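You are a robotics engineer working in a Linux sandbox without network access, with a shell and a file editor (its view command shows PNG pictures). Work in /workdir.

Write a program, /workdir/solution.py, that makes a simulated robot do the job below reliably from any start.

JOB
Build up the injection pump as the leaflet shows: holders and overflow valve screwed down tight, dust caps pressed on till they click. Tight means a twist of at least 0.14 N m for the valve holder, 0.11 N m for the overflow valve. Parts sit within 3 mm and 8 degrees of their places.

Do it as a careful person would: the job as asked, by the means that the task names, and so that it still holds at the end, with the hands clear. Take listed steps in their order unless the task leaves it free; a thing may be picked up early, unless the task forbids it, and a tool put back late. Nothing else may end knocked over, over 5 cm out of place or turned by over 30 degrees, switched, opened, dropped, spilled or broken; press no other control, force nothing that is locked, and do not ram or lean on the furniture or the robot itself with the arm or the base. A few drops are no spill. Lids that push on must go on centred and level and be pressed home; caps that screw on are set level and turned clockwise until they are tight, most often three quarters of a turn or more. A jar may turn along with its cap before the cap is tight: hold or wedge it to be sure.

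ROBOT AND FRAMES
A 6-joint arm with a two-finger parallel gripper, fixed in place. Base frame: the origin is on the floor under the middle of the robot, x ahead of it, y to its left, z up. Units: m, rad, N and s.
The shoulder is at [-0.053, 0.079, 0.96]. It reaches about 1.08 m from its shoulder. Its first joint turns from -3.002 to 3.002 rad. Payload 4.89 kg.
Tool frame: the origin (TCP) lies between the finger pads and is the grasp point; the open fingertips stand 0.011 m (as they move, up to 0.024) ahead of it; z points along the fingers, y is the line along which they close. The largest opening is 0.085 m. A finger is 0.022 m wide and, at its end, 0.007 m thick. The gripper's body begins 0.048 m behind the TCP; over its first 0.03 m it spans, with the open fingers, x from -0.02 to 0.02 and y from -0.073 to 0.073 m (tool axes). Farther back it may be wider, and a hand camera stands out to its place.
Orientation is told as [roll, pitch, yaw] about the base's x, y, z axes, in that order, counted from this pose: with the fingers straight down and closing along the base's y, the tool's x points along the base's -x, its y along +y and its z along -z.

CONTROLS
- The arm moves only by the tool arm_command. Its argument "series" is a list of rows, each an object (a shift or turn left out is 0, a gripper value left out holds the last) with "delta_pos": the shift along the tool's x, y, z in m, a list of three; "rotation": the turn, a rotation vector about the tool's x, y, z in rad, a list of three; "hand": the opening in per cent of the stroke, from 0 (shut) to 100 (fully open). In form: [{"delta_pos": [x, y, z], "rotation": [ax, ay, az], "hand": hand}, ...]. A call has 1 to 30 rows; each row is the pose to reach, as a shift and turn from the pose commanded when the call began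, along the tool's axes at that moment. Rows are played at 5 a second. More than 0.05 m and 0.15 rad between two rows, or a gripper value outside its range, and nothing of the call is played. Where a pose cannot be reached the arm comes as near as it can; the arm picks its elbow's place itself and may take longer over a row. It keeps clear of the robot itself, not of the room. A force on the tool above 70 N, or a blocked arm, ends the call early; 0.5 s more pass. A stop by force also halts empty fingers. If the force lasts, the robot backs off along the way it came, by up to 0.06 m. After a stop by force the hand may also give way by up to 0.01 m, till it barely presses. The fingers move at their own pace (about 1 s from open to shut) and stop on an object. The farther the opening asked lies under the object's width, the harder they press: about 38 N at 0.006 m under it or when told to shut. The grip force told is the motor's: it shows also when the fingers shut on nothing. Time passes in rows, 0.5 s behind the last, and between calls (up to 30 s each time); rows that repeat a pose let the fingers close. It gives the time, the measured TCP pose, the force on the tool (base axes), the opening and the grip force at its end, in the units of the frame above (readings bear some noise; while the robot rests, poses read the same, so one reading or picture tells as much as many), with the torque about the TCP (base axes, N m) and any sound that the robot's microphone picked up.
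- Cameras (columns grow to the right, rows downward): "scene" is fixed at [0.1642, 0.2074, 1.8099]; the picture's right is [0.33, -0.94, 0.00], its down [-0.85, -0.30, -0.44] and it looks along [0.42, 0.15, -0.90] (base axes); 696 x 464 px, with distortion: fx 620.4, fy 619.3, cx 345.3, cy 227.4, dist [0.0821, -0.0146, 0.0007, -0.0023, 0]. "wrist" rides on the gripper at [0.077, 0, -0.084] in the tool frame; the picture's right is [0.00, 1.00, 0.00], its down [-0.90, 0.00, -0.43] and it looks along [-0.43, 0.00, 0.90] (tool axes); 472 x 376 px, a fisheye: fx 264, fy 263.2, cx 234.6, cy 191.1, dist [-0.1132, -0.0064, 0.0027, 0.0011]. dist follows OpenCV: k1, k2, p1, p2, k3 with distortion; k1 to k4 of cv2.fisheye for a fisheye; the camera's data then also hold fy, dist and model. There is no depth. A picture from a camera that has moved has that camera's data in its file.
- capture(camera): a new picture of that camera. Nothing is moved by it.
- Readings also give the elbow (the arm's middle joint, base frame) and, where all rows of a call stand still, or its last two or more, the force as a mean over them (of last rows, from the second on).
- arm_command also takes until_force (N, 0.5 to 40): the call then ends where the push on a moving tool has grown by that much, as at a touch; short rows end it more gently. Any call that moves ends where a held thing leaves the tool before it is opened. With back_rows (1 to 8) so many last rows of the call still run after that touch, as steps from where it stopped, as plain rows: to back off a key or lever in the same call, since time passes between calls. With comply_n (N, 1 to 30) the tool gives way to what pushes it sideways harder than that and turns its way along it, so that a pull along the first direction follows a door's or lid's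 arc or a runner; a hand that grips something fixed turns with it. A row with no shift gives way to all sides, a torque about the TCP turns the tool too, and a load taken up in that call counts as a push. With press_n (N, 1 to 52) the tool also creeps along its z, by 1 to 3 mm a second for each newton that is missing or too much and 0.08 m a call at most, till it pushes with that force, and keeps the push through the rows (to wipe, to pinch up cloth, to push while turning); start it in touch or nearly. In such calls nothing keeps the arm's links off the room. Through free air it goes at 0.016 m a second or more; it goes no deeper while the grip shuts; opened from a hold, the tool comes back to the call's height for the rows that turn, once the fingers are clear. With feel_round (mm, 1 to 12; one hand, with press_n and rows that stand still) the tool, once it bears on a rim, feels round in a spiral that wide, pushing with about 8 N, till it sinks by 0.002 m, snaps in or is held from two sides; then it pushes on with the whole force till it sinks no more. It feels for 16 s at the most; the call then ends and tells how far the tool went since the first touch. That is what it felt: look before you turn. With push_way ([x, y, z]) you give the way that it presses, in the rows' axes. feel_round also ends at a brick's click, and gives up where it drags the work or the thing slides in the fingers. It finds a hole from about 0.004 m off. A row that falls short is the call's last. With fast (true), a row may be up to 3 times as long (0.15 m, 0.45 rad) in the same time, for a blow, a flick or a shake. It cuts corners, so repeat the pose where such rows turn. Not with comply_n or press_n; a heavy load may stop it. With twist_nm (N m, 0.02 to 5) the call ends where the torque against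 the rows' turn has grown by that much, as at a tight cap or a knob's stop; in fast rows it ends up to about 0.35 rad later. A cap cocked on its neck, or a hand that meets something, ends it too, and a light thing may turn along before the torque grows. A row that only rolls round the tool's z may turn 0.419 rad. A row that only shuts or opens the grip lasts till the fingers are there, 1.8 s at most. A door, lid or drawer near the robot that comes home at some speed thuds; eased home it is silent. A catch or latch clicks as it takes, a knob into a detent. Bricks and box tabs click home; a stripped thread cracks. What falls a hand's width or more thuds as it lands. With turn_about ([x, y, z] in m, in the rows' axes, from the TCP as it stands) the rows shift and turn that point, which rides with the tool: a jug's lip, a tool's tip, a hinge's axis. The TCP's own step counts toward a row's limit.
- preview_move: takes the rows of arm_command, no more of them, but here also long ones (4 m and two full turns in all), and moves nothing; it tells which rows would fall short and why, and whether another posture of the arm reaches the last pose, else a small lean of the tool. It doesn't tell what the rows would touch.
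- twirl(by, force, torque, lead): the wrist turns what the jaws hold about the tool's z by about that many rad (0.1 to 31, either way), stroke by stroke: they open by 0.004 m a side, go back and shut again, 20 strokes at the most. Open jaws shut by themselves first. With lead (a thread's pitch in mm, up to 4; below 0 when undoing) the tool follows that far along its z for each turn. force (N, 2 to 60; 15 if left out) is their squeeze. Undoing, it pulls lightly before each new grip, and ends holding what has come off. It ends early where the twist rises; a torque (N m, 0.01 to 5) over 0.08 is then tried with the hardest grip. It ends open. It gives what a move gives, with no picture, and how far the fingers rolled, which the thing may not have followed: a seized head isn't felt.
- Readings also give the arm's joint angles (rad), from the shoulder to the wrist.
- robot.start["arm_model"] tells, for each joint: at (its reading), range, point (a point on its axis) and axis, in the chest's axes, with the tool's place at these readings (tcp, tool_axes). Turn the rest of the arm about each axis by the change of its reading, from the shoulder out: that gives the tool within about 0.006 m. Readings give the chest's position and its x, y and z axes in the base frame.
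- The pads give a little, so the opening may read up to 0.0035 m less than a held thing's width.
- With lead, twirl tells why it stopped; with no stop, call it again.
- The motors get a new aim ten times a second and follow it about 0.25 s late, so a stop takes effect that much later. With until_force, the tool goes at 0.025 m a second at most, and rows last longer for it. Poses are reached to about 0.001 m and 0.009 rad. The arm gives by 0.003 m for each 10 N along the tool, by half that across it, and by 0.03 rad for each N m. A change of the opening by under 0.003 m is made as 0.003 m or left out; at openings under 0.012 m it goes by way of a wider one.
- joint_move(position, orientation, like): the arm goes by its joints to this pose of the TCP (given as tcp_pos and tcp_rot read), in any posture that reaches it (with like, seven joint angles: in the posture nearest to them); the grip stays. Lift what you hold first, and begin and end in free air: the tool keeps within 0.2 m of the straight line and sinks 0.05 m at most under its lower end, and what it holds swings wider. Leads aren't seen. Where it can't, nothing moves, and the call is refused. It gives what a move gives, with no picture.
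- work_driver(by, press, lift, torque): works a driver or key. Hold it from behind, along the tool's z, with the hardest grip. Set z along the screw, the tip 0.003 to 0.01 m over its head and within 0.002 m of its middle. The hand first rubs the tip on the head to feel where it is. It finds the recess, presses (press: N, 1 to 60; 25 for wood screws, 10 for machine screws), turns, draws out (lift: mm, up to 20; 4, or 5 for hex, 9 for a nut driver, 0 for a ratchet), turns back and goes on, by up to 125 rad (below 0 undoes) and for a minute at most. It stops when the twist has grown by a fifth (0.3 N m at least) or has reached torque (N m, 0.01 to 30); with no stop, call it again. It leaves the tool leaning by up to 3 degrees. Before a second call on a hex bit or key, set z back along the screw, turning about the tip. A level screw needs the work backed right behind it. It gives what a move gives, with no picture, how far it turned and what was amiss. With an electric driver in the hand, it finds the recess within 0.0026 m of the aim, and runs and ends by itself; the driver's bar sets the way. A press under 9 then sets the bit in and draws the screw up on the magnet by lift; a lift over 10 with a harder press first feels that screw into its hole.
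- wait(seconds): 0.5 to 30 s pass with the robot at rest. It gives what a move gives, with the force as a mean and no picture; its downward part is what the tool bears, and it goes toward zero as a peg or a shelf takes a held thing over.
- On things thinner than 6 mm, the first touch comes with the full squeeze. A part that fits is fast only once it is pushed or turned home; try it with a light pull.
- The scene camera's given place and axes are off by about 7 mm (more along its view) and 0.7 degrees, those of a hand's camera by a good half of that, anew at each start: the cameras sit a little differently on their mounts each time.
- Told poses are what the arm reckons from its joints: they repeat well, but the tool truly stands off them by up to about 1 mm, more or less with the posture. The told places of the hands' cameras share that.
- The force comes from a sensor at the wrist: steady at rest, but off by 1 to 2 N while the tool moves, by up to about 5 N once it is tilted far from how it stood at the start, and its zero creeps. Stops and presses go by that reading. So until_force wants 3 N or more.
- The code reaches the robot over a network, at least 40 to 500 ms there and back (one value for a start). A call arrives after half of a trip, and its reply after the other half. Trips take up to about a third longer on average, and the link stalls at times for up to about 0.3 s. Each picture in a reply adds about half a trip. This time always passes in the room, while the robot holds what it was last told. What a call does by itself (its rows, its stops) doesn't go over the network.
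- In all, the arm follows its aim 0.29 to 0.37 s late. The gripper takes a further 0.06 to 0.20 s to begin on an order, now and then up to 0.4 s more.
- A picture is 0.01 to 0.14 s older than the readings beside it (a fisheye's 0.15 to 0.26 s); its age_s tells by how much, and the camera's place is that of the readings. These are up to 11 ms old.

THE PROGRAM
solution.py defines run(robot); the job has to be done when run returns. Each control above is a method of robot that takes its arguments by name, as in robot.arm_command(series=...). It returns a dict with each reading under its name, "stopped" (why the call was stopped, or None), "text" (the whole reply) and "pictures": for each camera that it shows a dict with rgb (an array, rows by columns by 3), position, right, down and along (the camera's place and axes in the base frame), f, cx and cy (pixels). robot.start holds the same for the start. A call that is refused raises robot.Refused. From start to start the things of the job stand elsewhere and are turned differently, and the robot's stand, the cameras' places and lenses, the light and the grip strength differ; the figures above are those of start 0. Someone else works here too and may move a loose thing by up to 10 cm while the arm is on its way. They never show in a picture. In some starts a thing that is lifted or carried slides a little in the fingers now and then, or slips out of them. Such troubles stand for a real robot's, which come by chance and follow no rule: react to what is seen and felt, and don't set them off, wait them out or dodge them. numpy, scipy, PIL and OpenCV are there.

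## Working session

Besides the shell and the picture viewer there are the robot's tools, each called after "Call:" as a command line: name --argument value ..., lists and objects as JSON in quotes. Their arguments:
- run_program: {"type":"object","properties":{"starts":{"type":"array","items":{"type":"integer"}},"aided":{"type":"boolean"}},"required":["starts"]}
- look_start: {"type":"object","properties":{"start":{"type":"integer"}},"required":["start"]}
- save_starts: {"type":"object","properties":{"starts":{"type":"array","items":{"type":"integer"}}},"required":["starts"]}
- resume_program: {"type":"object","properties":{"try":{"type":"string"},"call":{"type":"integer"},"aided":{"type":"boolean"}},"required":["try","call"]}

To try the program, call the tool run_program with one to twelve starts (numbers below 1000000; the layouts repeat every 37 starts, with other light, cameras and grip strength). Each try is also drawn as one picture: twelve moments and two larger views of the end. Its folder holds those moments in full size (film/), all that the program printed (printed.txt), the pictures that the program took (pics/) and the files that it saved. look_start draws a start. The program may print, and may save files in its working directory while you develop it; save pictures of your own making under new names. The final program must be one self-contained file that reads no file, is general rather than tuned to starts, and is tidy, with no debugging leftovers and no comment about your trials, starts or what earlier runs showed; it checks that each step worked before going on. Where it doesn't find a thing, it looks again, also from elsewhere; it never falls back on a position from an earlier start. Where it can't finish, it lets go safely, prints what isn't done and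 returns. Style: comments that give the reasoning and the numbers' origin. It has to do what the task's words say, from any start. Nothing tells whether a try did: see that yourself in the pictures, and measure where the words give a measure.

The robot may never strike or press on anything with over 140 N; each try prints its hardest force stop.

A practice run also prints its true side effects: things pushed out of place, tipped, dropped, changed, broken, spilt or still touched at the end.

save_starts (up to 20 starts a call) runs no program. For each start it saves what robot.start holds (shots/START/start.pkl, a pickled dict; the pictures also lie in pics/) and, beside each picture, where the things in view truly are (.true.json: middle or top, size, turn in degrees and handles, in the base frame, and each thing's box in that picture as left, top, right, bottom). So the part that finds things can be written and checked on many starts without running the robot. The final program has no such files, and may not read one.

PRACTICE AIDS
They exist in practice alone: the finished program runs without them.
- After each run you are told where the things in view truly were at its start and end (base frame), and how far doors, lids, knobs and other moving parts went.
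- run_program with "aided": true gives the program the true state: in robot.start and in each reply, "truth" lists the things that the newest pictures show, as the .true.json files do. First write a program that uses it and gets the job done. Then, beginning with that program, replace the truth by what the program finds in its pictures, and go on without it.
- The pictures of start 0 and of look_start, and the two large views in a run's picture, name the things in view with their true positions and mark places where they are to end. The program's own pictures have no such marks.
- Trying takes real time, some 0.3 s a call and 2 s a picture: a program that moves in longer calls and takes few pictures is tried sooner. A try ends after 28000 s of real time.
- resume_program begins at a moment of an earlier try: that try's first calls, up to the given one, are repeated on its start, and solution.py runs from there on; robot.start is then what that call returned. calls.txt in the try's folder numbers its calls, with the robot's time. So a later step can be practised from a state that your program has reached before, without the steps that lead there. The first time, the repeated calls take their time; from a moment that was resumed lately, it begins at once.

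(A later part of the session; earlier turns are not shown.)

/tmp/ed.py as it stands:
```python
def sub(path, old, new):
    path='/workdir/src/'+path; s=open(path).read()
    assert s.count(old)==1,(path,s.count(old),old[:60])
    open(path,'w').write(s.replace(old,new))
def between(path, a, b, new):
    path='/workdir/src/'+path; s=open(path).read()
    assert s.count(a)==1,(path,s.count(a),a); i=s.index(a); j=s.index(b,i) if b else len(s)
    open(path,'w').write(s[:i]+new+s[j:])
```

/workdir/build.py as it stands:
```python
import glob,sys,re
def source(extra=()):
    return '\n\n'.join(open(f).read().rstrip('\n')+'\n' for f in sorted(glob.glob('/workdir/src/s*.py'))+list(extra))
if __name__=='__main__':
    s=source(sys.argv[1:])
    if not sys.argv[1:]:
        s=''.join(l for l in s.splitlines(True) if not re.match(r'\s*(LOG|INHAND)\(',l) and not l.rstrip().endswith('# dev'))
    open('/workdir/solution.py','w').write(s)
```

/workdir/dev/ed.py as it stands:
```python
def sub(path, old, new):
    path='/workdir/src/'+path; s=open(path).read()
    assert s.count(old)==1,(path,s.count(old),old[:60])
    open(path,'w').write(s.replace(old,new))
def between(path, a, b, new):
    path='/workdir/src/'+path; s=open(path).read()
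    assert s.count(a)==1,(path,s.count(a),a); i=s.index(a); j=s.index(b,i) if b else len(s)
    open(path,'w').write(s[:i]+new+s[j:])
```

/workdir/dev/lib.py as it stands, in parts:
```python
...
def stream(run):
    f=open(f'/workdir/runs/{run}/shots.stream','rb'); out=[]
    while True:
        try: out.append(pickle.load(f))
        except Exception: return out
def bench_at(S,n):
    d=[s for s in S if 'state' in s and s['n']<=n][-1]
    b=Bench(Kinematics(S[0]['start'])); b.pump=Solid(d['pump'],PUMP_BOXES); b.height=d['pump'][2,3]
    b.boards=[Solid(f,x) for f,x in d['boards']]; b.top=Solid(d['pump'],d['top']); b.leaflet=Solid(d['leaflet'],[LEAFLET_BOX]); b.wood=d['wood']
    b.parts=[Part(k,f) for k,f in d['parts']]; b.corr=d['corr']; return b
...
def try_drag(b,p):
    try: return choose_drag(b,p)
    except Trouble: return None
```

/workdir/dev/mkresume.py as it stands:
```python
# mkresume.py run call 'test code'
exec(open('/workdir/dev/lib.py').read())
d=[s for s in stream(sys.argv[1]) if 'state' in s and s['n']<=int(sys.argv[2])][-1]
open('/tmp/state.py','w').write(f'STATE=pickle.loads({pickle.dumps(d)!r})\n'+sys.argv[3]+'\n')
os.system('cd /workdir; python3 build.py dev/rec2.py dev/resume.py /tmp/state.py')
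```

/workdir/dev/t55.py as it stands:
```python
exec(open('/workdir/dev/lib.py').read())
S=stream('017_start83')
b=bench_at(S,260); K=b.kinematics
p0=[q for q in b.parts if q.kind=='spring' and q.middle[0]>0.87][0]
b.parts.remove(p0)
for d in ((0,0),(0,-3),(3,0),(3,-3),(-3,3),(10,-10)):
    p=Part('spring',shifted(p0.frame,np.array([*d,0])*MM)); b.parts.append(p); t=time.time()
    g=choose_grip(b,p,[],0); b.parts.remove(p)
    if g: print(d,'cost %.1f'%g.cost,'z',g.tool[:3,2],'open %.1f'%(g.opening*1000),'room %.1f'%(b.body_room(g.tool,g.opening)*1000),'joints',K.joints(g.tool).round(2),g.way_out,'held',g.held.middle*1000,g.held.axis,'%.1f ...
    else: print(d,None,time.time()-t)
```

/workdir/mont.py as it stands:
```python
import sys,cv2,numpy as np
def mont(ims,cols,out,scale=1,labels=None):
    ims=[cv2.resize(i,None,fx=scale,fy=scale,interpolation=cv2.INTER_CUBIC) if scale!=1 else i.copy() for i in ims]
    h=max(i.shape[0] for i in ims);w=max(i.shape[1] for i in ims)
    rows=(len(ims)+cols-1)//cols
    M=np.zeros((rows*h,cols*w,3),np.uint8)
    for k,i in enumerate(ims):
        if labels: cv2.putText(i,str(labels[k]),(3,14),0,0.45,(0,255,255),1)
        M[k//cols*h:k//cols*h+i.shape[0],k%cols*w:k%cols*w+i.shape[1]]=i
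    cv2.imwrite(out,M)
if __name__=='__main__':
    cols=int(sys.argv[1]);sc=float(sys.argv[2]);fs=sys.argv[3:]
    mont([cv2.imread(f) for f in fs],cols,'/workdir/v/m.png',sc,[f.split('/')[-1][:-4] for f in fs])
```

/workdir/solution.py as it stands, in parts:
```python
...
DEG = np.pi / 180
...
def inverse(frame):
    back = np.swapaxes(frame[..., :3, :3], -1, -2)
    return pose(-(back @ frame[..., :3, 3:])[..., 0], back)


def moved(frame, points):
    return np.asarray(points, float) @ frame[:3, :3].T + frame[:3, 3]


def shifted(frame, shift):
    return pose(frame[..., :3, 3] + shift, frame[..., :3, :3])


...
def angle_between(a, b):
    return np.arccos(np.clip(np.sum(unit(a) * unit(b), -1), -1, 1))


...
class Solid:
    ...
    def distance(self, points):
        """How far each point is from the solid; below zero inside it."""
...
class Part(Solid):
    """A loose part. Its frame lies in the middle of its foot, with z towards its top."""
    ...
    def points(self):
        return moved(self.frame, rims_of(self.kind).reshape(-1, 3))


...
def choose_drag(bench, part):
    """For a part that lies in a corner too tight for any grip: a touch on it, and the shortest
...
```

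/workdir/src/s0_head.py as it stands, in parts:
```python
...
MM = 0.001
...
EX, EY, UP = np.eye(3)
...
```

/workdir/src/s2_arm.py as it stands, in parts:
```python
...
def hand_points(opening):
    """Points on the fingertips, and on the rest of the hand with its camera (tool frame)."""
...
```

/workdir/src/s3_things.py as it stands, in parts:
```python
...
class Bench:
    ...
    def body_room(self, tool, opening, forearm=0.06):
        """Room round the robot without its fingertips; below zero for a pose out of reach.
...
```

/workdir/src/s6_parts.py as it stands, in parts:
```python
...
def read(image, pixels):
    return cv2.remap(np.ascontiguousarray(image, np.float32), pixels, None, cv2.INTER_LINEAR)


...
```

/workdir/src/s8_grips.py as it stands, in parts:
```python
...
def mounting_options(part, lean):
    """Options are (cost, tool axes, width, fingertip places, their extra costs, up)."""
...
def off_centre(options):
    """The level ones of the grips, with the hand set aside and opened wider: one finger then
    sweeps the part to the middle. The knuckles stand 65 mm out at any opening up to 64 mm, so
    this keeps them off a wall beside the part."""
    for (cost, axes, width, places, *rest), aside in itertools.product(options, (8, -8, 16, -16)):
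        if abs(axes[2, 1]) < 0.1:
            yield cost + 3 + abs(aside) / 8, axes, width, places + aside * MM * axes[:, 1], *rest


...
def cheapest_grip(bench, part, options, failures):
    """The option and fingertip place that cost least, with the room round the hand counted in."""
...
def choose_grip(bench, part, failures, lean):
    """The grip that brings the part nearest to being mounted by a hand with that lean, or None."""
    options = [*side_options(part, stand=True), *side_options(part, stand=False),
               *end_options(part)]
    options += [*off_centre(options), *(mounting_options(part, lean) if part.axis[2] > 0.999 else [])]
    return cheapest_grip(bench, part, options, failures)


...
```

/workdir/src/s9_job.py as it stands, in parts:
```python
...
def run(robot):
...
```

```bash
cd /workdir && export OMP_NUM_THREADS=1 OPENBLAS_NUM_THREADS=1 && cat > /tmp/e.py <<'E'
exec(open('/workdir/dev/ed.py').read())
sub('s8_grips.py','''    for (cost, axes, width, places, *rest), aside in itertools.product(options, (8, -8, 16, -16)):
        if abs(axes[2, 1]) < 0.1:
            yield cost + 3 + abs(aside) / 8, axes, width, places + aside * MM * axes[:, 1], *rest
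''','''    for (cost, axes, width, places, *rest), aside in itertools.product(options, (10, -10, 20, -20)):
        if abs(axes[2, 1]) < 0.1:
            yield cost + 3 + abs(aside) / 10, axes, width, places + aside * MM * axes[:, 1], *rest
''')
E
python3 /tmp/e.py; cat > /tmp/p.py <<'E'
exec(open('/workdir/dev/lib.py').read())
import cProfile,pstats
S=stream('017_start83')
b=bench_at(S,260); K=b.kinematics
p=[q for q in b.parts if q.kind=='spring' and q.middle[0]>0.87][0]
cProfile.run('g=choose_grip(b,p,[],0)','/tmp/prof'); pstats.Stats('/tmp/prof').sort_stats('cumtime').print_stats(14)
print(g.cost,g.opening,b.body_room(g.tool,g.opening))
E
python3 /tmp/p.py | cut -c1-130 | tail -22; sed -n '/^def cheapest_grip/,/^def way_out_cost/p' src/s8_grips.py
```

```text
   Ordered by: cumulative time
   List reduced from 178 to 14 due to restriction <14>

   ncalls  tottime  percall  cumtime  percall filename:lineno(function)
        1    0.000    0.000   44.138   44.138 {built-in method builtins.exec}
        1    0.003    0.003   44.138   44.138 <string>:1(<module>)
        1    0.002    0.002   44.135   44.135 <string>:1545(choose_grip)
        1    2.170    2.170   43.856   43.856 <string>:1488(cheapest_grip)
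    15934    2.475    0.000   33.736    0.002 <string>:482(room)
     6952    0.059    0.000   31.801    0.005 <string>:1532(way_out_cost)
     7212    0.225    0.000   31.397    0.004 <string>:493(body_room)
   207887   10.970    0.000   16.285    0.000 <string>:144(distance)
   540991    6.273    0.000    9.745    0.000 <string>:139(near)
  2399746    8.626    0.000    8.626    0.000 {method 'reduce' of 'numpy.ufunc' objects}
    47802    0.060    0.000    3.900    0.000 <string>:485(<genexpr>)
    11805    0.632    0.000    3.263    0.000 <string>:252(joints)


10.882883152430272 0.06249999999992007 0.011805571744282456
def cheapest_grip(bench, part, options, failures):
    """The option and fingertip place that cost least, with the room round the hand counted in."""
    least, found = np.inf, None
    for cost, axes, width, places, extra, up in sorted(options, key=lambda option: option[0]):
        if cost >= least:
            break
        tools = pose(places - fingertip(width) * axes[:, 2], axes)
        joints = bench.kinematics.joints(tools)
        shut, body = hand_points(round(width, 3))
        # A middling wrist and a bent elbow move best.
        costs = cost + extra + 0.15 * abs(joints[:, 5]) + 6 * np.maximum(0.45 - joints[:, 2], 0)
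        if up is not None:
            # Put down, the part should reach the bench first, or at least come within 2 mm of it.
            foot = ((part.points() - tools[:, None, :3, 3]) @ axes @ up).min(1)
            costs += squeeze_cost(((shut @ up).min() - foot + 4 * MM) * 0.55)
            costs += squeeze_cost(((body @ up).min() - foot) / 3)
        for failure in failures:
            if gap_between(pose(rotation=axes), failure)[1] < 0.3:
                costs += 2 * (np.linalg.norm(tools[:, :3, 3] - failure[:3, 3], axis=1) < 0.02)
        good = (bench.kinematics.allowed(joints)
                & (tools[:, 2, 3] + (shut @ axes[2]).min() > bench.height))
        for gap, surcharge in ((6 * MM, 0), (4 * MM, 0.5), (2.5 * MM, 1.5)):
            good &= costs + surcharge < least
            if not good.any():
                break
            opening = width + 2 * (gap + abs((places[0] - part.middle) @ axes[:, 1]))
            if opening > STROKE:
                continue
            closing = [hand_points(round(on_the_way, 3))[0][::3]
                       for on_the_way in np.arange(width, opening, 14 * MM)]
            # Heights are known best, and a light touch from above is harmless: hence the 1.5 mm.
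            tips = np.vstack([*closing, hand_points(round(opening, 3))[0]]) @ axes.T
            room = bench.room(tools[good, None, :3, 3] + tips + 1.5 * MM * UP, part, most=4 * MM)
            totals = costs[good] + surcharge + squeeze_cost(room)
            for index in np.argsort(totals)[::8]:
                if totals[index] < least:
                    grip = Grip(part, tools[good][index], width, opening, up)
                    total = totals[index] + way_out_cost(bench, grip)
                    if total < least:
                        least, found = total, grip
    if found: found.cost = least   # dev
    return found


def way_out_cost(bench, grip):
```

```bash
cd /workdir && export OMP_NUM_THREADS=1 OPENBLAS_NUM_THREADS=1 && cat > /tmp/e.py <<'E'
exec(open('/workdir/dev/ed.py').read())
sub('s8_grips.py','''            # Heights are known best, and a light touch from above is harmless: hence the 1.5 mm.
            tips = np.vstack([*closing, hand_points(round(opening, 3))[0]]) @ axes.T
            room = bench.room(tools[good, None, :3, 3] + tips + 1.5 * MM * UP, part, most=4 * MM)
''','''            hand = np.vstack([hand_points(round(opening, 3))[0], *closing, body[::5]]) @ axes.T
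            # Heights are known best, and a light touch from above is harmless: hence the 1.5 mm.
            room = bench.room(tools[good, None, :3, 3] + hand + 1.5 * MM * UP, part, most=4 * MM)
''')
sub('s8_grips.py','''    options += [*off_centre(options), *(mounting_options(part, lean) if part.axis[2] > 0.999 else [])]
    return cheapest_grip(bench, part, options, failures)''','''    mounting = mounting_options(part, lean) if part.axis[2] > 0.999 else []
    return cheapest_grip(bench, part, [*mounting, *options, *off_centre(options)], failures)''')
E
python3 /tmp/e.py; python3 dev/t55.py; sed -i 's/    try: return choose_drag(b,p)/    return choose_drag(b,p)/; /except Trouble: return None/d' dev/lib.py; cat dev/t40.py; cat dev/t44.py
```

```text
(0, 0) cost 10.9 z [ 0.7071 -0.     -0.7071] open 62.5 room 11.8 joints [ 0.61  1.53  0.3   2.52  1.99 -2.68] [0. 0. 1.] held [-0.      0.     22.4951] [ 0.7071  0.     -0.7071] 29.5s
(0, -3) cost 10.7 z [ 0.7071 -0.     -0.7071] open 62.5 room 8.8 joints [ 0.61  1.52  0.33  2.54  1.99 -2.69] [0. 0. 1.] held [-0.      0.     22.4951] [ 0.7071  0.     -0.7071] 21.8s
(3, 0) cost 11.1 z [ 0.7071 -0.     -0.7071] open 62.5 room 9.8 joints [ 0.61  1.55  0.26  2.5   1.99 -2.68] [0. 0. 1.] held [-0.      0.     22.4951] [ 0.7071  0.     -0.7071] 28.7s
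(3, -3) cost 10.9 z [ 0.7071 -0.     -0.7071] open 62.5 room 8.8 joints [ 0.61  1.54  0.3   2.52  1.98 -2.69] [0. 0. 1.] held [-0.      0.     22.4951] [ 0.7071  0.     -0.7071] 30.4s
(-3, 3) cost 7.9 z [ 0.7866 -0.1036 -0.6088] open 22.5 room 4.8 joints [ 0.63  1.57  0.3   2.62  2.15 -2.61] [0. 0. 1.] held [-2.5    -0.     20.4951] [ 0.7934  0.     -0.6088] 6.0s
(10, -10) None 44.72399401664734
# which fallen parts near the pump have no grip
exec(open('/workdir/dev/lib.py').read())
seed=int(sys.argv[1]); rng=np.random.default_rng(seed); out=[]
runs=['014_start70','014_start72','014_start76','014_start68','014_start81','014_start75']
B={}
for r in runs:
    S=stream(r); B[r]=bench_at(S,100); B[r].parts=[]
t0=time.time()
while time.time()-t0<520:
    r=rng.choice(runs); b=B[r]; kind=rng.choice(list(PROFILES))
    xy=rng.uniform([-0.21,-0.11],[0.24,0.11]); place=moved(b.pump.frame,[*xy,0])
    if -0.11<xy[0]<0.137 and abs(xy[1])<0.061: place[2]+=0.008
    if min(x.distance(place) for x in b.boards)<0.03: continue
    p=Part(kind,resting(kind,place,turn(rng.uniform(0,6.28)*UP)@turn(np.pi/2*EY)))
    e=p.points().reshape(-1,2,18,3); pts=np.linspace(e[:,0],e[:,1],5).reshape(-1,3)
    d=b.pump.distance(pts+0.0002*UP).min()
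    if d<0 or d>0.025 or b.leaflet.distance(pts).min()<0: continue
    b.parts=[p]; t=time.time(); g=choose_grip(b,p,[],0)
    out.append((r,kind,p.frame,moved(inverse(b.pump.frame),p.middle)*1000,p.axis@b.pump.frame[:3,:3],g is not None,time.time()-t))
pickle.dump(out,open(f'/workdir/dev/fallen{seed}.pkl','wb')); print(len(out),np.mean([o[5] for o in out]))
exec(open('/workdir/dev/t42.py').read().split("SHOVE=")[0])
res=[]
O=[o for o in O if abs(o[3][1])<70 or o[3][1]<0 or hash(round(o[3][0]))%3==0]
for o in O[int(sys.argv[1])::2]:
    b=B[o[0]]; p=Part(o[1],o[2]); b.parts=[p]; t=time.time(); s=try_drag(b,p); t=time.time()-t
    res.append((o,False,next(touches(b,p),None) is not None,s is not None,t)); pickle.dump(res,open(f'/tmp/sh{sys.argv[1]}.pkl','wb'))
print(len(res),np.mean([r[1:] for r in res],0),max(r[4] for r in res))
```

```bash
cd /workdir && cat dev/resume.py; grep -n -B2 'MOUNTED spring 2' runs/017_start83/log.txt | cut -c1-120; sed -n 150,166p runs/017_start82/log.txt | cut -c1-140; sed -n '224,227p' runs/017_start83/calls.txt | cut -c1-120
```

```text
# development only: go on from a recorded state
def _run(robot):
    f=Fitter(robot); b=f.bench; d=STATE
    b.pump=Solid(d['pump'],PUMP_BOXES); b.height=d['pump'][2,3]
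    b.boards=[Solid(x,y) for x,y in d['boards']]; b.top=Solid(d['pump'],d['top']); b.leaflet=Solid(d['leaflet'],[LEAFLET_BOX]); b.wood=d['wood']
    b.parts=[Part(k,x) for k,x in d['parts']]; f.correction=d['corr']; f.surveys=1
    f.mounted=dict(zip(d['mounted'],[p for p in b.parts if p.middle[2]>b.height+0.09]))
    TEST(f)
281-# top spring 2 17.0 want 17.0 bias -0.5
282-226 [605] arm_command [(2, None)] -> clock=475.1 tcp_pos=[0.8397, 0.3496, 0.9284] tcp_rot=[0.0, 0.0, 0.421] contact_
283:# MOUNTED spring 2 clock 475.1
124 [358] arm_command [(3, None)] -> clock=237.1 tcp_pos=[0.6955, 0.4574, 0.8022] tcp_rot=[-0.127, 0.003, 0.082] contact_force=[-0.5, 0.4, -
125 [365] arm_command [(25, None)] -> stopped=stopped in row 19: the held thing left the tool; the commanded pose is now the measured one cl
# TROUBLE the arm did not get to its goal (stopped in row 19: the held thing left the tool; the commanded pose is now the measured one)
126 [367] arm_command [(3, None)] -> clock=243.2 tcp_pos=[0.6187, 0.2953, 0.8634] tcp_rot=[-0.01, -0.035, -1.667] contact_force=[-0.3, 0.7, 
127 [368] arm_command [(3, 30.0)] -> clock=244.6 tcp_pos=[0.6527, 0.3052, 0.944] tcp_rot=[0.0, 0.0, -1.573] contact_force=[-0.3, 0.1, -0.3] 
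128 [368] capture ['wrist'] -> 
129 [370] arm_command [(5, 30.0)] -> clock=246.7 tcp_pos=[0.5486, 0.382, 0.8967] tcp_rot=[0.0, 0.002, -1.178] contact_force=[-0.1, 0.3, 0.5]
130 [371] capture ['wrist'] -> 
# loose cccchhhhossssv
131 [376] arm_command [(7, 30.0)] -> clock=251.4 tcp_pos=[0.619, 0.1954, 0.8493] tcp_rot=[0.005, 0.002, -1.965] contact_force=[-0.7, 1.0, 0.
132 [377] arm_command [(3, None)] -> clock=252.8 tcp_pos=[0.6178, 0.1951, 0.8062] tcp_rot=[-0.005, -0.002, -1.963] contact_force=[-0.3, -0.1
133 [378] capture ['wrist'] -> 
134 [380] arm_command [(8, 30.0)] -> clock=255.7 tcp_pos=[0.6093, 0.2515, 0.8503] tcp_rot=[0.003, -0.264, -1.569] contact_force=[-0.4, -0.4,
135 [381] arm_command [(3, None)] -> clock=257.0 tcp_pos=[0.6082, 0.2506, 0.8028] tcp_rot=[-0.004, -0.256, -1.569] contact_force=[-0.7, 0.1,
136 [382] capture ['wrist'] -> 
# loose cccchhhhossssv
# inspected valve [0.6492 0.279  0.7463] tilt 90
224 470.6 s arm_command
225 473.9 s arm_command
226 475.1 s arm_command
227 479.4 s arm_command
```

```bash
cd /workdir && python3 dev/mkresume.py 017_start83 232 'def TEST(f):
    f.too_high=[-0.0005]
    f.mount("spring",3); f.retire()'; python3 dev/lint.py | head
```

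```text
unused globals ['os']
unused methods ['__getattr__']
unused attrs set()
unknown self attrs set()
unused local _new {'FIT'}
unused local __getattr__ {'t'}
unused local call {'t'}
2249 lines
```

Call:
resume_program --try "017_start83" --call 232 --aided true

```text
start 83: the program ran to its end; ended at 588 s after 45 calls; force stops 0; side effects: none; picture: runs/018_start83/film.png
truly, at the start (base frame, m): delivery valve middle [0.593, 0.669, 0.755], turned -163.0 degrees; delivery spring middle [0.714, 0.453, 0.75], turned 16.0 degrees; delivery valve middle [0.721, 0.49, 0.755], turned 118.0 degrees; delivery spring middle [0.69, 0.53, 0.76], turned -71.0 degrees; delivery valve middle [0.685, 0.812, 0.755], turned -99.0 degrees; delivery spring middle [0.663, 0.304, 0.75], turned -166.0 degrees; delivery valve middle [0.69, 0.635, 0.765], turned -43.0 degrees; valve holder middle [0.618, 0.356, 0.752], turned 112.0 degrees; dust cap middle [0.626, 0.007, 0.749], turned 149.0 degrees; valve holder middle [0.776, 0.406, 0.76], turned -157.0 degrees; dust cap middle [0.907, 0.125, 0.749], turned -52.0 degrees; valve holder middle [0.696, -0.073, 0.752], turned 51.0 degrees; dust cap middle [0.672, 0.366, 0.749], turned -62.0 degrees; valve holder middle [0.788, 0.215, 0.752], turned -154.0 degrees; dust cap middle [0.738, 0.341, 0.749], turned 44.0 degrees; overflow valve middle [0.599, 0.229, 0.749], turned 29.0 degrees
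truly, at the end (base frame, m): delivery valve middle [0.839, 0.349, 0.853], turned 175.0 degrees; delivery spring middle [0.836, 0.396, 0.864], turned 13.0 degrees; delivery valve middle [0.833, 0.445, 0.853], turned 127.0 degrees; delivery spring middle [0.839, 0.349, 0.864], turned -77.0 degrees; delivery valve middle [0.842, 0.302, 0.853], turned -121.0 degrees; delivery spring middle [0.833, 0.446, 0.864], turned -151.0 degrees; delivery valve middle [0.836, 0.397, 0.853], turned -48.0 degrees; delivery spring middle [0.843, 0.302, 0.864], turned 39.0 degrees; valve holder middle [0.618, 0.356, 0.752], turned 112.0 degrees; dust cap middle [0.626, 0.007, 0.749], turned 149.0 degrees; valve holder middle [0.776, 0.406, 0.76], turned -157.0 degrees; dust cap middle [0.907, 0.125, 0.749], turned -52.0 degrees; valve holder middle [0.696, -0.073, 0.752], turned 51.0 degrees; dust cap middle [0.672, 0.366, 0.749], turned -62.0 degrees; valve holder middle [0.788, 0.215, 0.752], turned -154.0 degrees; dust cap middle [0.738, 0.341, 0.749], turned 44.0 degrees
real 117 cpu 28 rss 190
```

```bash
cd /workdir && cut -c1-260 runs/018_start83/log.txt | sed -n 5,34p; python3 dev/mkresume.py 017_start82 130 'def TEST(f):
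    f.too_high=[0.0]
    f.mount("valve",3)
    for i in range(4): f.mount("spring",i)
    f.retire()'
```

```text
5 [7] arm_command [(3, None)] -> clock=491.8 tcp_pos=[0.792, 0.6578, 0.7945] tcp_rot=[-0.386, 0.361, 2.285] contact_force=[-0.4, 0.1, 0.0] opening=0.03 gripper_force=0.0
6 [8] capture ['wrist'] -> 
# loose cccchhhhos
# inspected spring [0.8919 0.5937 0.7505] tilt 0 err [0.9 0.7 0.5] true tilt 0
# grip spring 10.8 [ 0.7071  0.     -0.7071] [ 0.7071 -0.     -0.7071] 10.5 62.5 [0. 0. 1.]
7 [47] arm_command [(10, 62.5)] -> clock=519.4 tcp_pos=[0.8759, 0.6134, 0.8497] tcp_rot=[-0.003, 0.787, 3.136] contact_force=[-0.2, -0.2, -0.5] opening=0.0628 gripper_force=0.1
8 [49] arm_command [(3, None)] -> clock=520.7 tcp_pos=[0.8758, 0.6136, 0.8164] tcp_rot=[0.003, 0.782, -3.135] contact_force=[0.1, -1.1, 0.1] opening=0.0628 gripper_force=0.0
9 [49] capture ['wrist'] -> 
# has_moved spring known 1.00 here 0.98 max 0.98 [-1. -1.  0.]
10 [53] arm_command [(23, None), 5.0] -> clock=526.4 tcp_pos=[0.8765, 0.6139, 0.7661] tcp_rot=[-0.004, 0.787, 3.135] contact_force=[-0.7, -1.0, -0.3] opening=0.0628 gripper_force=0.0
11 [55] arm_command [(1, 4.5)] -> clock=528.3 tcp_pos=[0.8764, 0.6139, 0.7661] tcp_rot=[-0.004, 0.787, 3.135] contact_force=[-0.7, -1.1, -0.3] opening=0.0108 gripper_force=24.3
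12 [57] arm_command [(3, None)] -> clock=529.7 tcp_pos=[0.8762, 0.6138, 0.8018] tcp_rot=[-0.005, 0.787, 3.135] contact_force=[-0.3, -0.7, -0.1] opening=0.0108 gripper_force=25.3
13 [57] capture ['wrist'] -> 
# inhand spring err [ 0.1 -0.2  0.4] tilt 0 exp 0 open 0.0108
14 [63] arm_command [(17, None)] -> clock=534.1 tcp_pos=[0.6703, 0.438, 0.8114] tcp_rot=[0.005, 0.792, 2.363] contact_force=[-0.4, 0.7, -1.0] opening=0.0108 gripper_force=25.0
15 [64] capture ['wrist'] -> 
# inhand spring err [ 0.5 -0.5  0.3] tilt 1 exp 0 open 0.0108
16 [71] arm_command [(25, None), 4.0] -> stopped=stopped in row 24: FORCE clock=539.6 tcp_pos=[0.67, 0.4389, 0.7663] tcp_rot=[0.004, 0.784, 2.363] contact_force=[-0.1, 0.6, 0.0] opening=0.0108 gripper_force=24.9
# put down at 0.2
17 [71] capture ['wrist'] -> 
# inhand spring err [0.8 0.7 0.3] tilt 1 exp 0 open 0.0108
18 [72] arm_command [(1, 20.8)] -> clock=540.9 tcp_pos=[0.67, 0.4389, 0.7662] tcp_rot=[0.005, 0.784, 2.363] contact_force=[-0.3, 0.6, -0.8] opening=0.0208 gripper_force=0.1
19 [73] arm_command [(3, None)] -> clock=542.2 tcp_pos=[0.6695, 0.4386, 0.8165] tcp_rot=[0.003, 0.783, 2.355] contact_force=[0.0, 0.2, -1.6] opening=0.0208 gripper_force=0.0
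20 [76] arm_command [(10, 30.0)] -> clock=545.1 tcp_pos=[0.6543, 0.4916, 0.8505] tcp_rot=[0.0, 0.002, 1.962] contact_force=[-0.5, 0.5, 0.2] opening=0.03 gripper_force=0.1
21 [76] arm_command [(3, None)] -> clock=546.4 tcp_pos=[0.6536, 0.4909, 0.809] tcp_rot=[-0.005, -0.002, 1.962] contact_force=[0.1, 0.1, -0.3] opening=0.0295 gripper_force=0.1
22 [77] capture ['wrist'] -> 
23 [79] arm_command [(8, 30.0)] -> clock=549.1 tcp_pos=[0.6808, 0.4515, 0.8506] tcp_rot=[0.0, -0.263, 1.578] contact_force=[-0.4, -0.1, 0.4] opening=0.03 gripper_force=0.1
24 [80] arm_command [(3, None)] -> clock=550.4 tcp_pos=[0.6793, 0.4516, 0.8125] tcp_rot=[0.0, -0.264, 1.569] contact_force=[0.1, 0.0, 0.6] opening=0.0295 gripper_force=0.2
25 [80] capture ['wrist'] -> 
# loose cccchhhhos
```

Call:
resume_program --try "017_start82" --call 130 --aided true

```text
start 82: the program ran to its end; ended at 736 s after 232 calls; force stops 0; side effects: none; picture: runs/019_start82/film.png
truly, at the start (base frame, m): delivery valve middle [0.61, 0.238, 0.755], turned 16.0 degrees; delivery spring middle [0.778, 0.462, 0.75], turned -166.0 degrees; delivery valve middle [0.532, 0.272, 0.755], turned -36.0 degrees; delivery spring middle [0.601, 0.587, 0.76], turned -55.0 degrees; delivery valve middle [0.703, 0.455, 0.747], turned 95.0 degrees; delivery spring middle [0.747, 0.606, 0.75], turned 158.0 degrees; delivery valve middle [0.519, 0.228, 0.755], turned 68.0 degrees; delivery spring middle [0.65, 0.291, 0.75], turned -106.0 degrees; valve holder middle [0.596, 0.303, 0.752], turned -122.0 degrees; dust cap middle [0.664, 0.255, 0.748], turned 86.0 degrees; valve holder middle [0.607, -0.151, 0.762], turned 172.0 degrees; dust cap middle [0.52, -0.088, 0.758], turned -78.0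 degrees; valve holder middle [0.544, 0.141, 0.752], turned -94.0 degrees; dust cap middle [0.459, -0.048, 0.749], turned -55.0 degrees; valve holder middle [0.525, 0.049, 0.762], turned 33.0 degrees; dust cap middle [0.591, 0.173, 0.749], turned 145.0 degrees
truly, at the end (base frame, m): delivery valve middle [0.74, 0.302, 0.853], turned 25.0 degrees; delivery spring middle [0.74, 0.302, 0.864], turned -155.0 degrees; delivery valve middle [0.735, 0.254, 0.853], turned -31.0 degrees; delivery spring middle [0.731, 0.206, 0.864], turned -84.0 degrees; delivery valve middle [0.727, 0.158, 0.853], turned 5.0 degrees; delivery spring middle [0.736, 0.254, 0.864], turned 172.0 degrees; delivery valve middle [0.731, 0.206, 0.853], turned 70.0 degrees; delivery spring middle [0.727, 0.158, 0.864], turned 93.0 degrees; valve holder middle [0.603, 0.229, 0.763], turned -180.0 degrees; dust cap middle [0.664, 0.255, 0.748], turned 86.0 degrees; valve holder middle [0.607, -0.151, 0.762], turned 172.0 degrees; dust cap middle [0.52, -0.088, 0.758], turned -78.0 degrees; valve holder middle [0.544, 0.141, 0.752], turned -94.0 degrees; dust cap middle [0.459, -0.048, 0.749], turned -55.0 degrees; valve holder middle [0.525, 0.049, 0.762], turned 33.0 degrees; dust cap middle [0.591, 0.173, 0.749], turned 145.0 degrees
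spring 2: the arm did not get to its goal (stopped in row 16: the held thing left the tool; the commanded pose is now the measured one)
real 635 cpu 129 rss 194
```

```bash
cd /workdir && grep '^#' runs/019_start82/log.txt | grep -v 'loose\|has_moved\|inhand' | cut -c1-140 | head -50; python3 dev/slips.py 017 | tail -30; python3 dev/stats.py 017 | tail -20
```

```text
# inspected valve [0.6497 0.2788 0.7465] tilt 90 err [ 0.7 -1.2 -0.5] true tilt 90
# grip holder 4.9 [ 0.7934  0.     -0.6088] [ 0.5056 -0.3391 -0.7934] 27.7 39.7 [0. 0. 1.]
# put down at 0.1
# inspected valve [0.6493 0.2782 0.7475] tilt 90 err [ 0.3 -1.8  0.5] true tilt 90
# drag [ 0.1932 -0.1723 -0.9659] [-0.0187  0.0166  0.    ] [0. 0. 1.]
# inspected valve [0.6319 0.2945 0.7473] tilt 90 err [-0.1 -0.5  0.3] true tilt 90
# grip valve 8.6 [-0.6088  0.     -0.7934] [ 0.63   -0.4822 -0.6088] 14.8 26.8 [0. 0. 1.]
# put down at 0.7
# inspected valve [0.5901 0.3103 0.7546] tilt 0 err [ 0.1 -0.7 -0.4] true tilt 0
# grip valve 0.0 True [ 0.  0. -1.] 6.6 18.6 [0. 0. 1.]
# insert valve 3 0 short of seat -0.2
# top valve 3 9.8 want 10.0 bias 0.0
# MOUNTED valve 3 clock 459.8
# inspected spring [0.7786 0.4621 0.7501] tilt 0 err [0.6 0.1 0.1] true tilt 0
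# grip spring 0.1 True [ 0.  0. -1.] 10.5 22.5 [0. 0. 1.]
# insert spring 0 0 short of seat -0.0
# top spring 0 16.8 want 17.0 bias -0.1
# MOUNTED spring 0 clock 508.6
# inspected spring [0.7473 0.6059 0.7501] tilt 0 err [ 0.3 -0.1  0.1] true tilt 0
# grip spring 0.9 True [ 0.  0. -1.] 10.5 22.5 [0. 0. 1.]
# TROUBLE the arm did not get to its goal (stopped in row 16: the held thing left the tool; the commanded pose is now the measured one)
# top spring 1 9.9 want 17.0 bias -0.2
# inspected spring [0.6213 0.4635 0.7602] tilt 0 err [ 0.3 -0.5  0.2] true tilt 0
# grip spring 0.0 True [ 0.  0. -1.] 10.5 22.5 [0. 0. 1.]
# insert spring 1 0 short of seat 0.1
# top spring 1 17.1 want 17.0 bias -0.2
# MOUNTED spring 1 clock 603.1
# inspected spring [0.6015 0.587  0.7601] tilt 0 err [ 0.5 -0.   0.1] true tilt 0
# grip spring 0.0 True [ 0.  0. -1.] 10.5 22.5 [0. 0. 1.]
# insert spring 2 0 short of seat 0.1
# top spring 2 17.0 want 17.0 bias -0.1
# MOUNTED spring 2 clock 646.7
# inspected spring [0.6642 0.2851 0.7452] tilt 90 err [0.2 0.1 0.2] true tilt 90
# grip spring 8.0 [-0.7071 -0.     -0.7071] [ 0.5506 -0.4437 -0.7071] 10.5 22.5 [0. 0. 1.]
# put down at 0.3
# inspected spring [0.6099 0.3094 0.7501] tilt 0 err [-0.1 -0.6  0.1] true tilt 180
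# grip spring 0.0 True [ 0.  0. -1.] 10.5 22.5 [0. 0. 1.]
# insert spring 3 0 short of seat -1.1
# top spring 3 16.9 want 17.0 bias -0.1
# MOUNTED spring 3 clock 734.2
017_start79 467 overflow side from [172 -84   9] hand [175 -85  62] found [(array([148, -63,   9]), 90)] front -270 calls 5 stopped in row 3
017_start82 125 valve side from [-222  -50    7] hand [ -56 -120   74] found [(array([-41, -85,   7]), 90)] front -270 calls 6 stopped in row 19
017_start85 202 spring mount from [-230   62   10] hand [-244  -30   81] found [(array([-240,   23,   10]), 0)] front -270 calls 6 stopped in row 7
017_start85 555 cap mount from [448 -70   8] hand [ -30 -118  150] found [(array([-101, -155,    8]), 90)] front -270 calls 7 stopped in row 7
017_start87 324 holder side from [ 280 -245   11] hand [ 275 -207   47] found [(array([ 282, -248,   12]), 90)] front -270 calls 5 stopped in row 6
017_start89 102 valve side from [-316   69    8] hand [-318   60   67] found [(array([-324,   74,    8]), 90)] front -270 calls 6 stopped in row 1
017_start89 152 valve side from [ -49 -109    7] hand [ -43 -119   59] found [(array([ -41, -121,    7]), 90)] front -270 calls 6 stopped in row 3
017_start89 320 valve side from [ -48 -110    7] hand [ -51 -104   62] found [(array([-75, -77,   7]), 90)] front -270 calls 5 stopped in row 3
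017_start89 337 valve side from [-75 -78   8] hand [-65 -87  65] found [(array([-33, -96,   7]), 90)] front -270 calls 5 stopped in row 3
017_start85 428 TROUBLE the valve holder is no longer where it was
017_start85 555 TROUBLE the arm did not get to its goal (stopped in row 7: the held thing left the tool; the commanded pose 
017_start87 324 TROUBLE the valve holder slipped out of the fingers
017_start89 102 TROUBLE the arm did not get to its goal (stopped in row 1: the held thing left the tool; the commanded pose 
017_start89 152 TROUBLE the delivery valve slipped out of the fingers
('click',) 40 [12. 22. 32. 32. 32.]
('insert', 'cap', '0') 41 [-1.3 -0.2  0.   0.3 10. ]
('insert', 'cap', '3') 3 [0.1 0.8 3.6 5.5 6. ]
('insert', 'holder', '0') 40 [-3.1 -2.2 -1.5 -0.9  1.7]
('insert', 'holder', '3') 2 [-3.3 -3.3 -3.1 -3.  -3. ]
('insert', 'overflow', '0') 10 [-2.9 -2.4 -1.4  1.4  1.5]
('insert', 'spring', '0') 43 [-0.7 -0.2  0.   0.3  0.5]
('insert', 'valve', '0') 47 [-1.1 -0.4 -0.1  0.3  4.3]
('insert', 'valve', '3') 2 [-2.3 -2.2 -1.9 -1.6 -1.5]
('put',) 94 [-0.9 -0.4  0.3  1.6  6.1]
('top-want', 'cap') 82 [-4.2 -0.2  0.3  1.3  1.5]
('top-want', 'holder') 40 [-0.2 -0.1  0.   0.2  0.4]
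('top-want', 'overflow') 10 [-0.2 -0.1  0.   0.2  0.3]
('top-want', 'spring') 44 [-7.1 -0.2  0.1  0.2  0.5]
('top-want', 'valve') 47 [-0.5 -0.3  0.   0.2  1.2]
```

```bash
cd /workdir && grep -l 'insert cap . 3' runs/01[2-7]*/log.txt; for r in $(grep -l 'insert cap . 3' runs/017*/log.txt); do echo $r; grep -n '^#' $r | grep -v 'loose' | grep -B5 -A6 'insert cap . 3' | cut -c1-130; done
```

```text
runs/012_start55/log.txt
runs/013_start57/log.txt
runs/013_start58/log.txt
runs/013_start60/log.txt
runs/013_start64/log.txt
runs/013_start71/log.txt
runs/014_start75/log.txt
runs/014_start77/log.txt
runs/014_start81/log.txt
runs/017_start107/log.txt
runs/017_start84/log.txt
runs/017_start90/log.txt
runs/017_start107/log.txt
609:# hollow -0.014860243 None [0. 0. 1.]
610:# inspected cap [0.8824 0.2805 0.7465] tilt 0
611:# grip cap 0.0 True [ 0.  0. -1.] 17.0 29.0 [0. 0. 1.]
615:# has_moved cap known 1.00 here 1.13 max 1.13 [0. 0. 0.]
625:# insert cap 0 0 short of seat 6.2
627:# insert cap 0 3 short of seat 6.0
628:# TROUBLE the dust cap did not go in
632:# put down at 6.1
640:# top cap 0 35.2 want 39.4 bias 1.0
649:# hollow -0.08631268 None [0. 0. 1.]
650:# inspected cap [0.6334 0.4439 0.7465] tilt 0
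651:# grip cap 0.0 True [ 0.  0. -1.] 17.0 29.0 [0. 0. 1.]
runs/017_start84/log.txt
729:# hollow -0.1119349 None [0. 0. 1.]
730:# inspected cap [0.5838 0.2423 0.7485] tilt 0
731:# grip cap 0.0 True [ 0.  0. -1.] 17.0 29.0 [0. 0. 1.]
735:# has_moved cap known 1.00 here 1.13 max 1.13 [0. 0. 0.]
746:# insert cap 3 0 short of seat 10.0
748:# insert cap 3 3 short of seat 3.6
754:# top cap 3 40.5 want 39.4 bias 0.1
756:# press 12 False
758:# press 22 False
760:# press 32 True
765:# top cap 3 39.3 want 39.4 bias 0.1
767:# MOUNTED cap 3 clock 1646.0
runs/017_start90/log.txt
696:# hollow -0.1011613 None [0. 0. 1.]
697:# inspected cap [ 0.4319 -0.4637  0.7483] tilt 0
698:# grip cap 0.0 True [ 0.  0. -1.] 17.0 29.0 [0. 0. 1.]
702:# has_moved cap known 1.00 here 1.14 max 1.14 [0. 0. 0.]
710:# insert cap 2 0 short of seat 9.2
712:# insert cap 2 3 short of seat 0.1
718:# top cap 2 40.6 want 39.4 bias -0.2
720:# press 12 False
722:# press 22 True
727:# top cap 2 39.5 want 39.4 bias -0.2
729:# MOUNTED cap 2 clock 1562.1
737:# hollow -0.09544474 None [0. 0. 1.]
```

```bash
cd /workdir && export OMP_NUM_THREADS=1 OPENBLAS_NUM_THREADS=1 && cat > dev/t56.py <<'E'
# margins of the layouts' own part places
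exec(open('/workdir/dev/lib.py').read())
seen={}
for r in sorted(os.listdir('/workdir/runs')):
    if os.path.exists(f'/workdir/runs/{r}/shots.stream') and int(r[:3]) in (11,12,13,14,17): seen[int(r.split('start')[1])%37]=r
print(len(seen),'layouts; missing',set(range(37))-set(seen),flush=True)
for L,r in sorted(seen.items()):
    S=stream(r); n=[s['n'] for s in S if 'state' in s][0]; b=bench_at(S,n); parts=b.parts
    for p in parts:
        reach=np.linalg.norm((p.middle-b.kinematics.base)[:2])
        d=min(b.pump.distance(p.points()).min(),b.leaflet.distance(p.points()).min())
        if d>0.06 and 0.45<reach<0.93: continue
        out=[]
        for s in ((2,0),(-2,0),(0,2),(0,-2)):
            q=Part(p.kind,shifted(p.frame,b.pump.frame[:3,:2]@s*MM)); b.parts=[q]
            g=choose_grip(b,q,[],0); out.append('%.1f'%g.cost if g else 'drag' if choose_drag(b,q) else 'NONE')
            if g and g.cost<7: break
        print(L,r,p.kind,(moved(inverse(b.pump.frame),p.middle)*1000).round(),'tilt %.0f reach %.2f'%(angle_between(p.axis,UP)/DEG,reach),out,flush=True)
E
nohup nice python3 dev/t56.py > /tmp/t56.txt 2>&1 &
cd /workdir && python3 build.py && python3 dev/lint.py && awk 'length>100' solution.py; python3 build.py dev/rec2.py
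```

```text
unused globals ['run']
unused methods []
unused attrs set()
unknown self attrs set()
2162 lines
```

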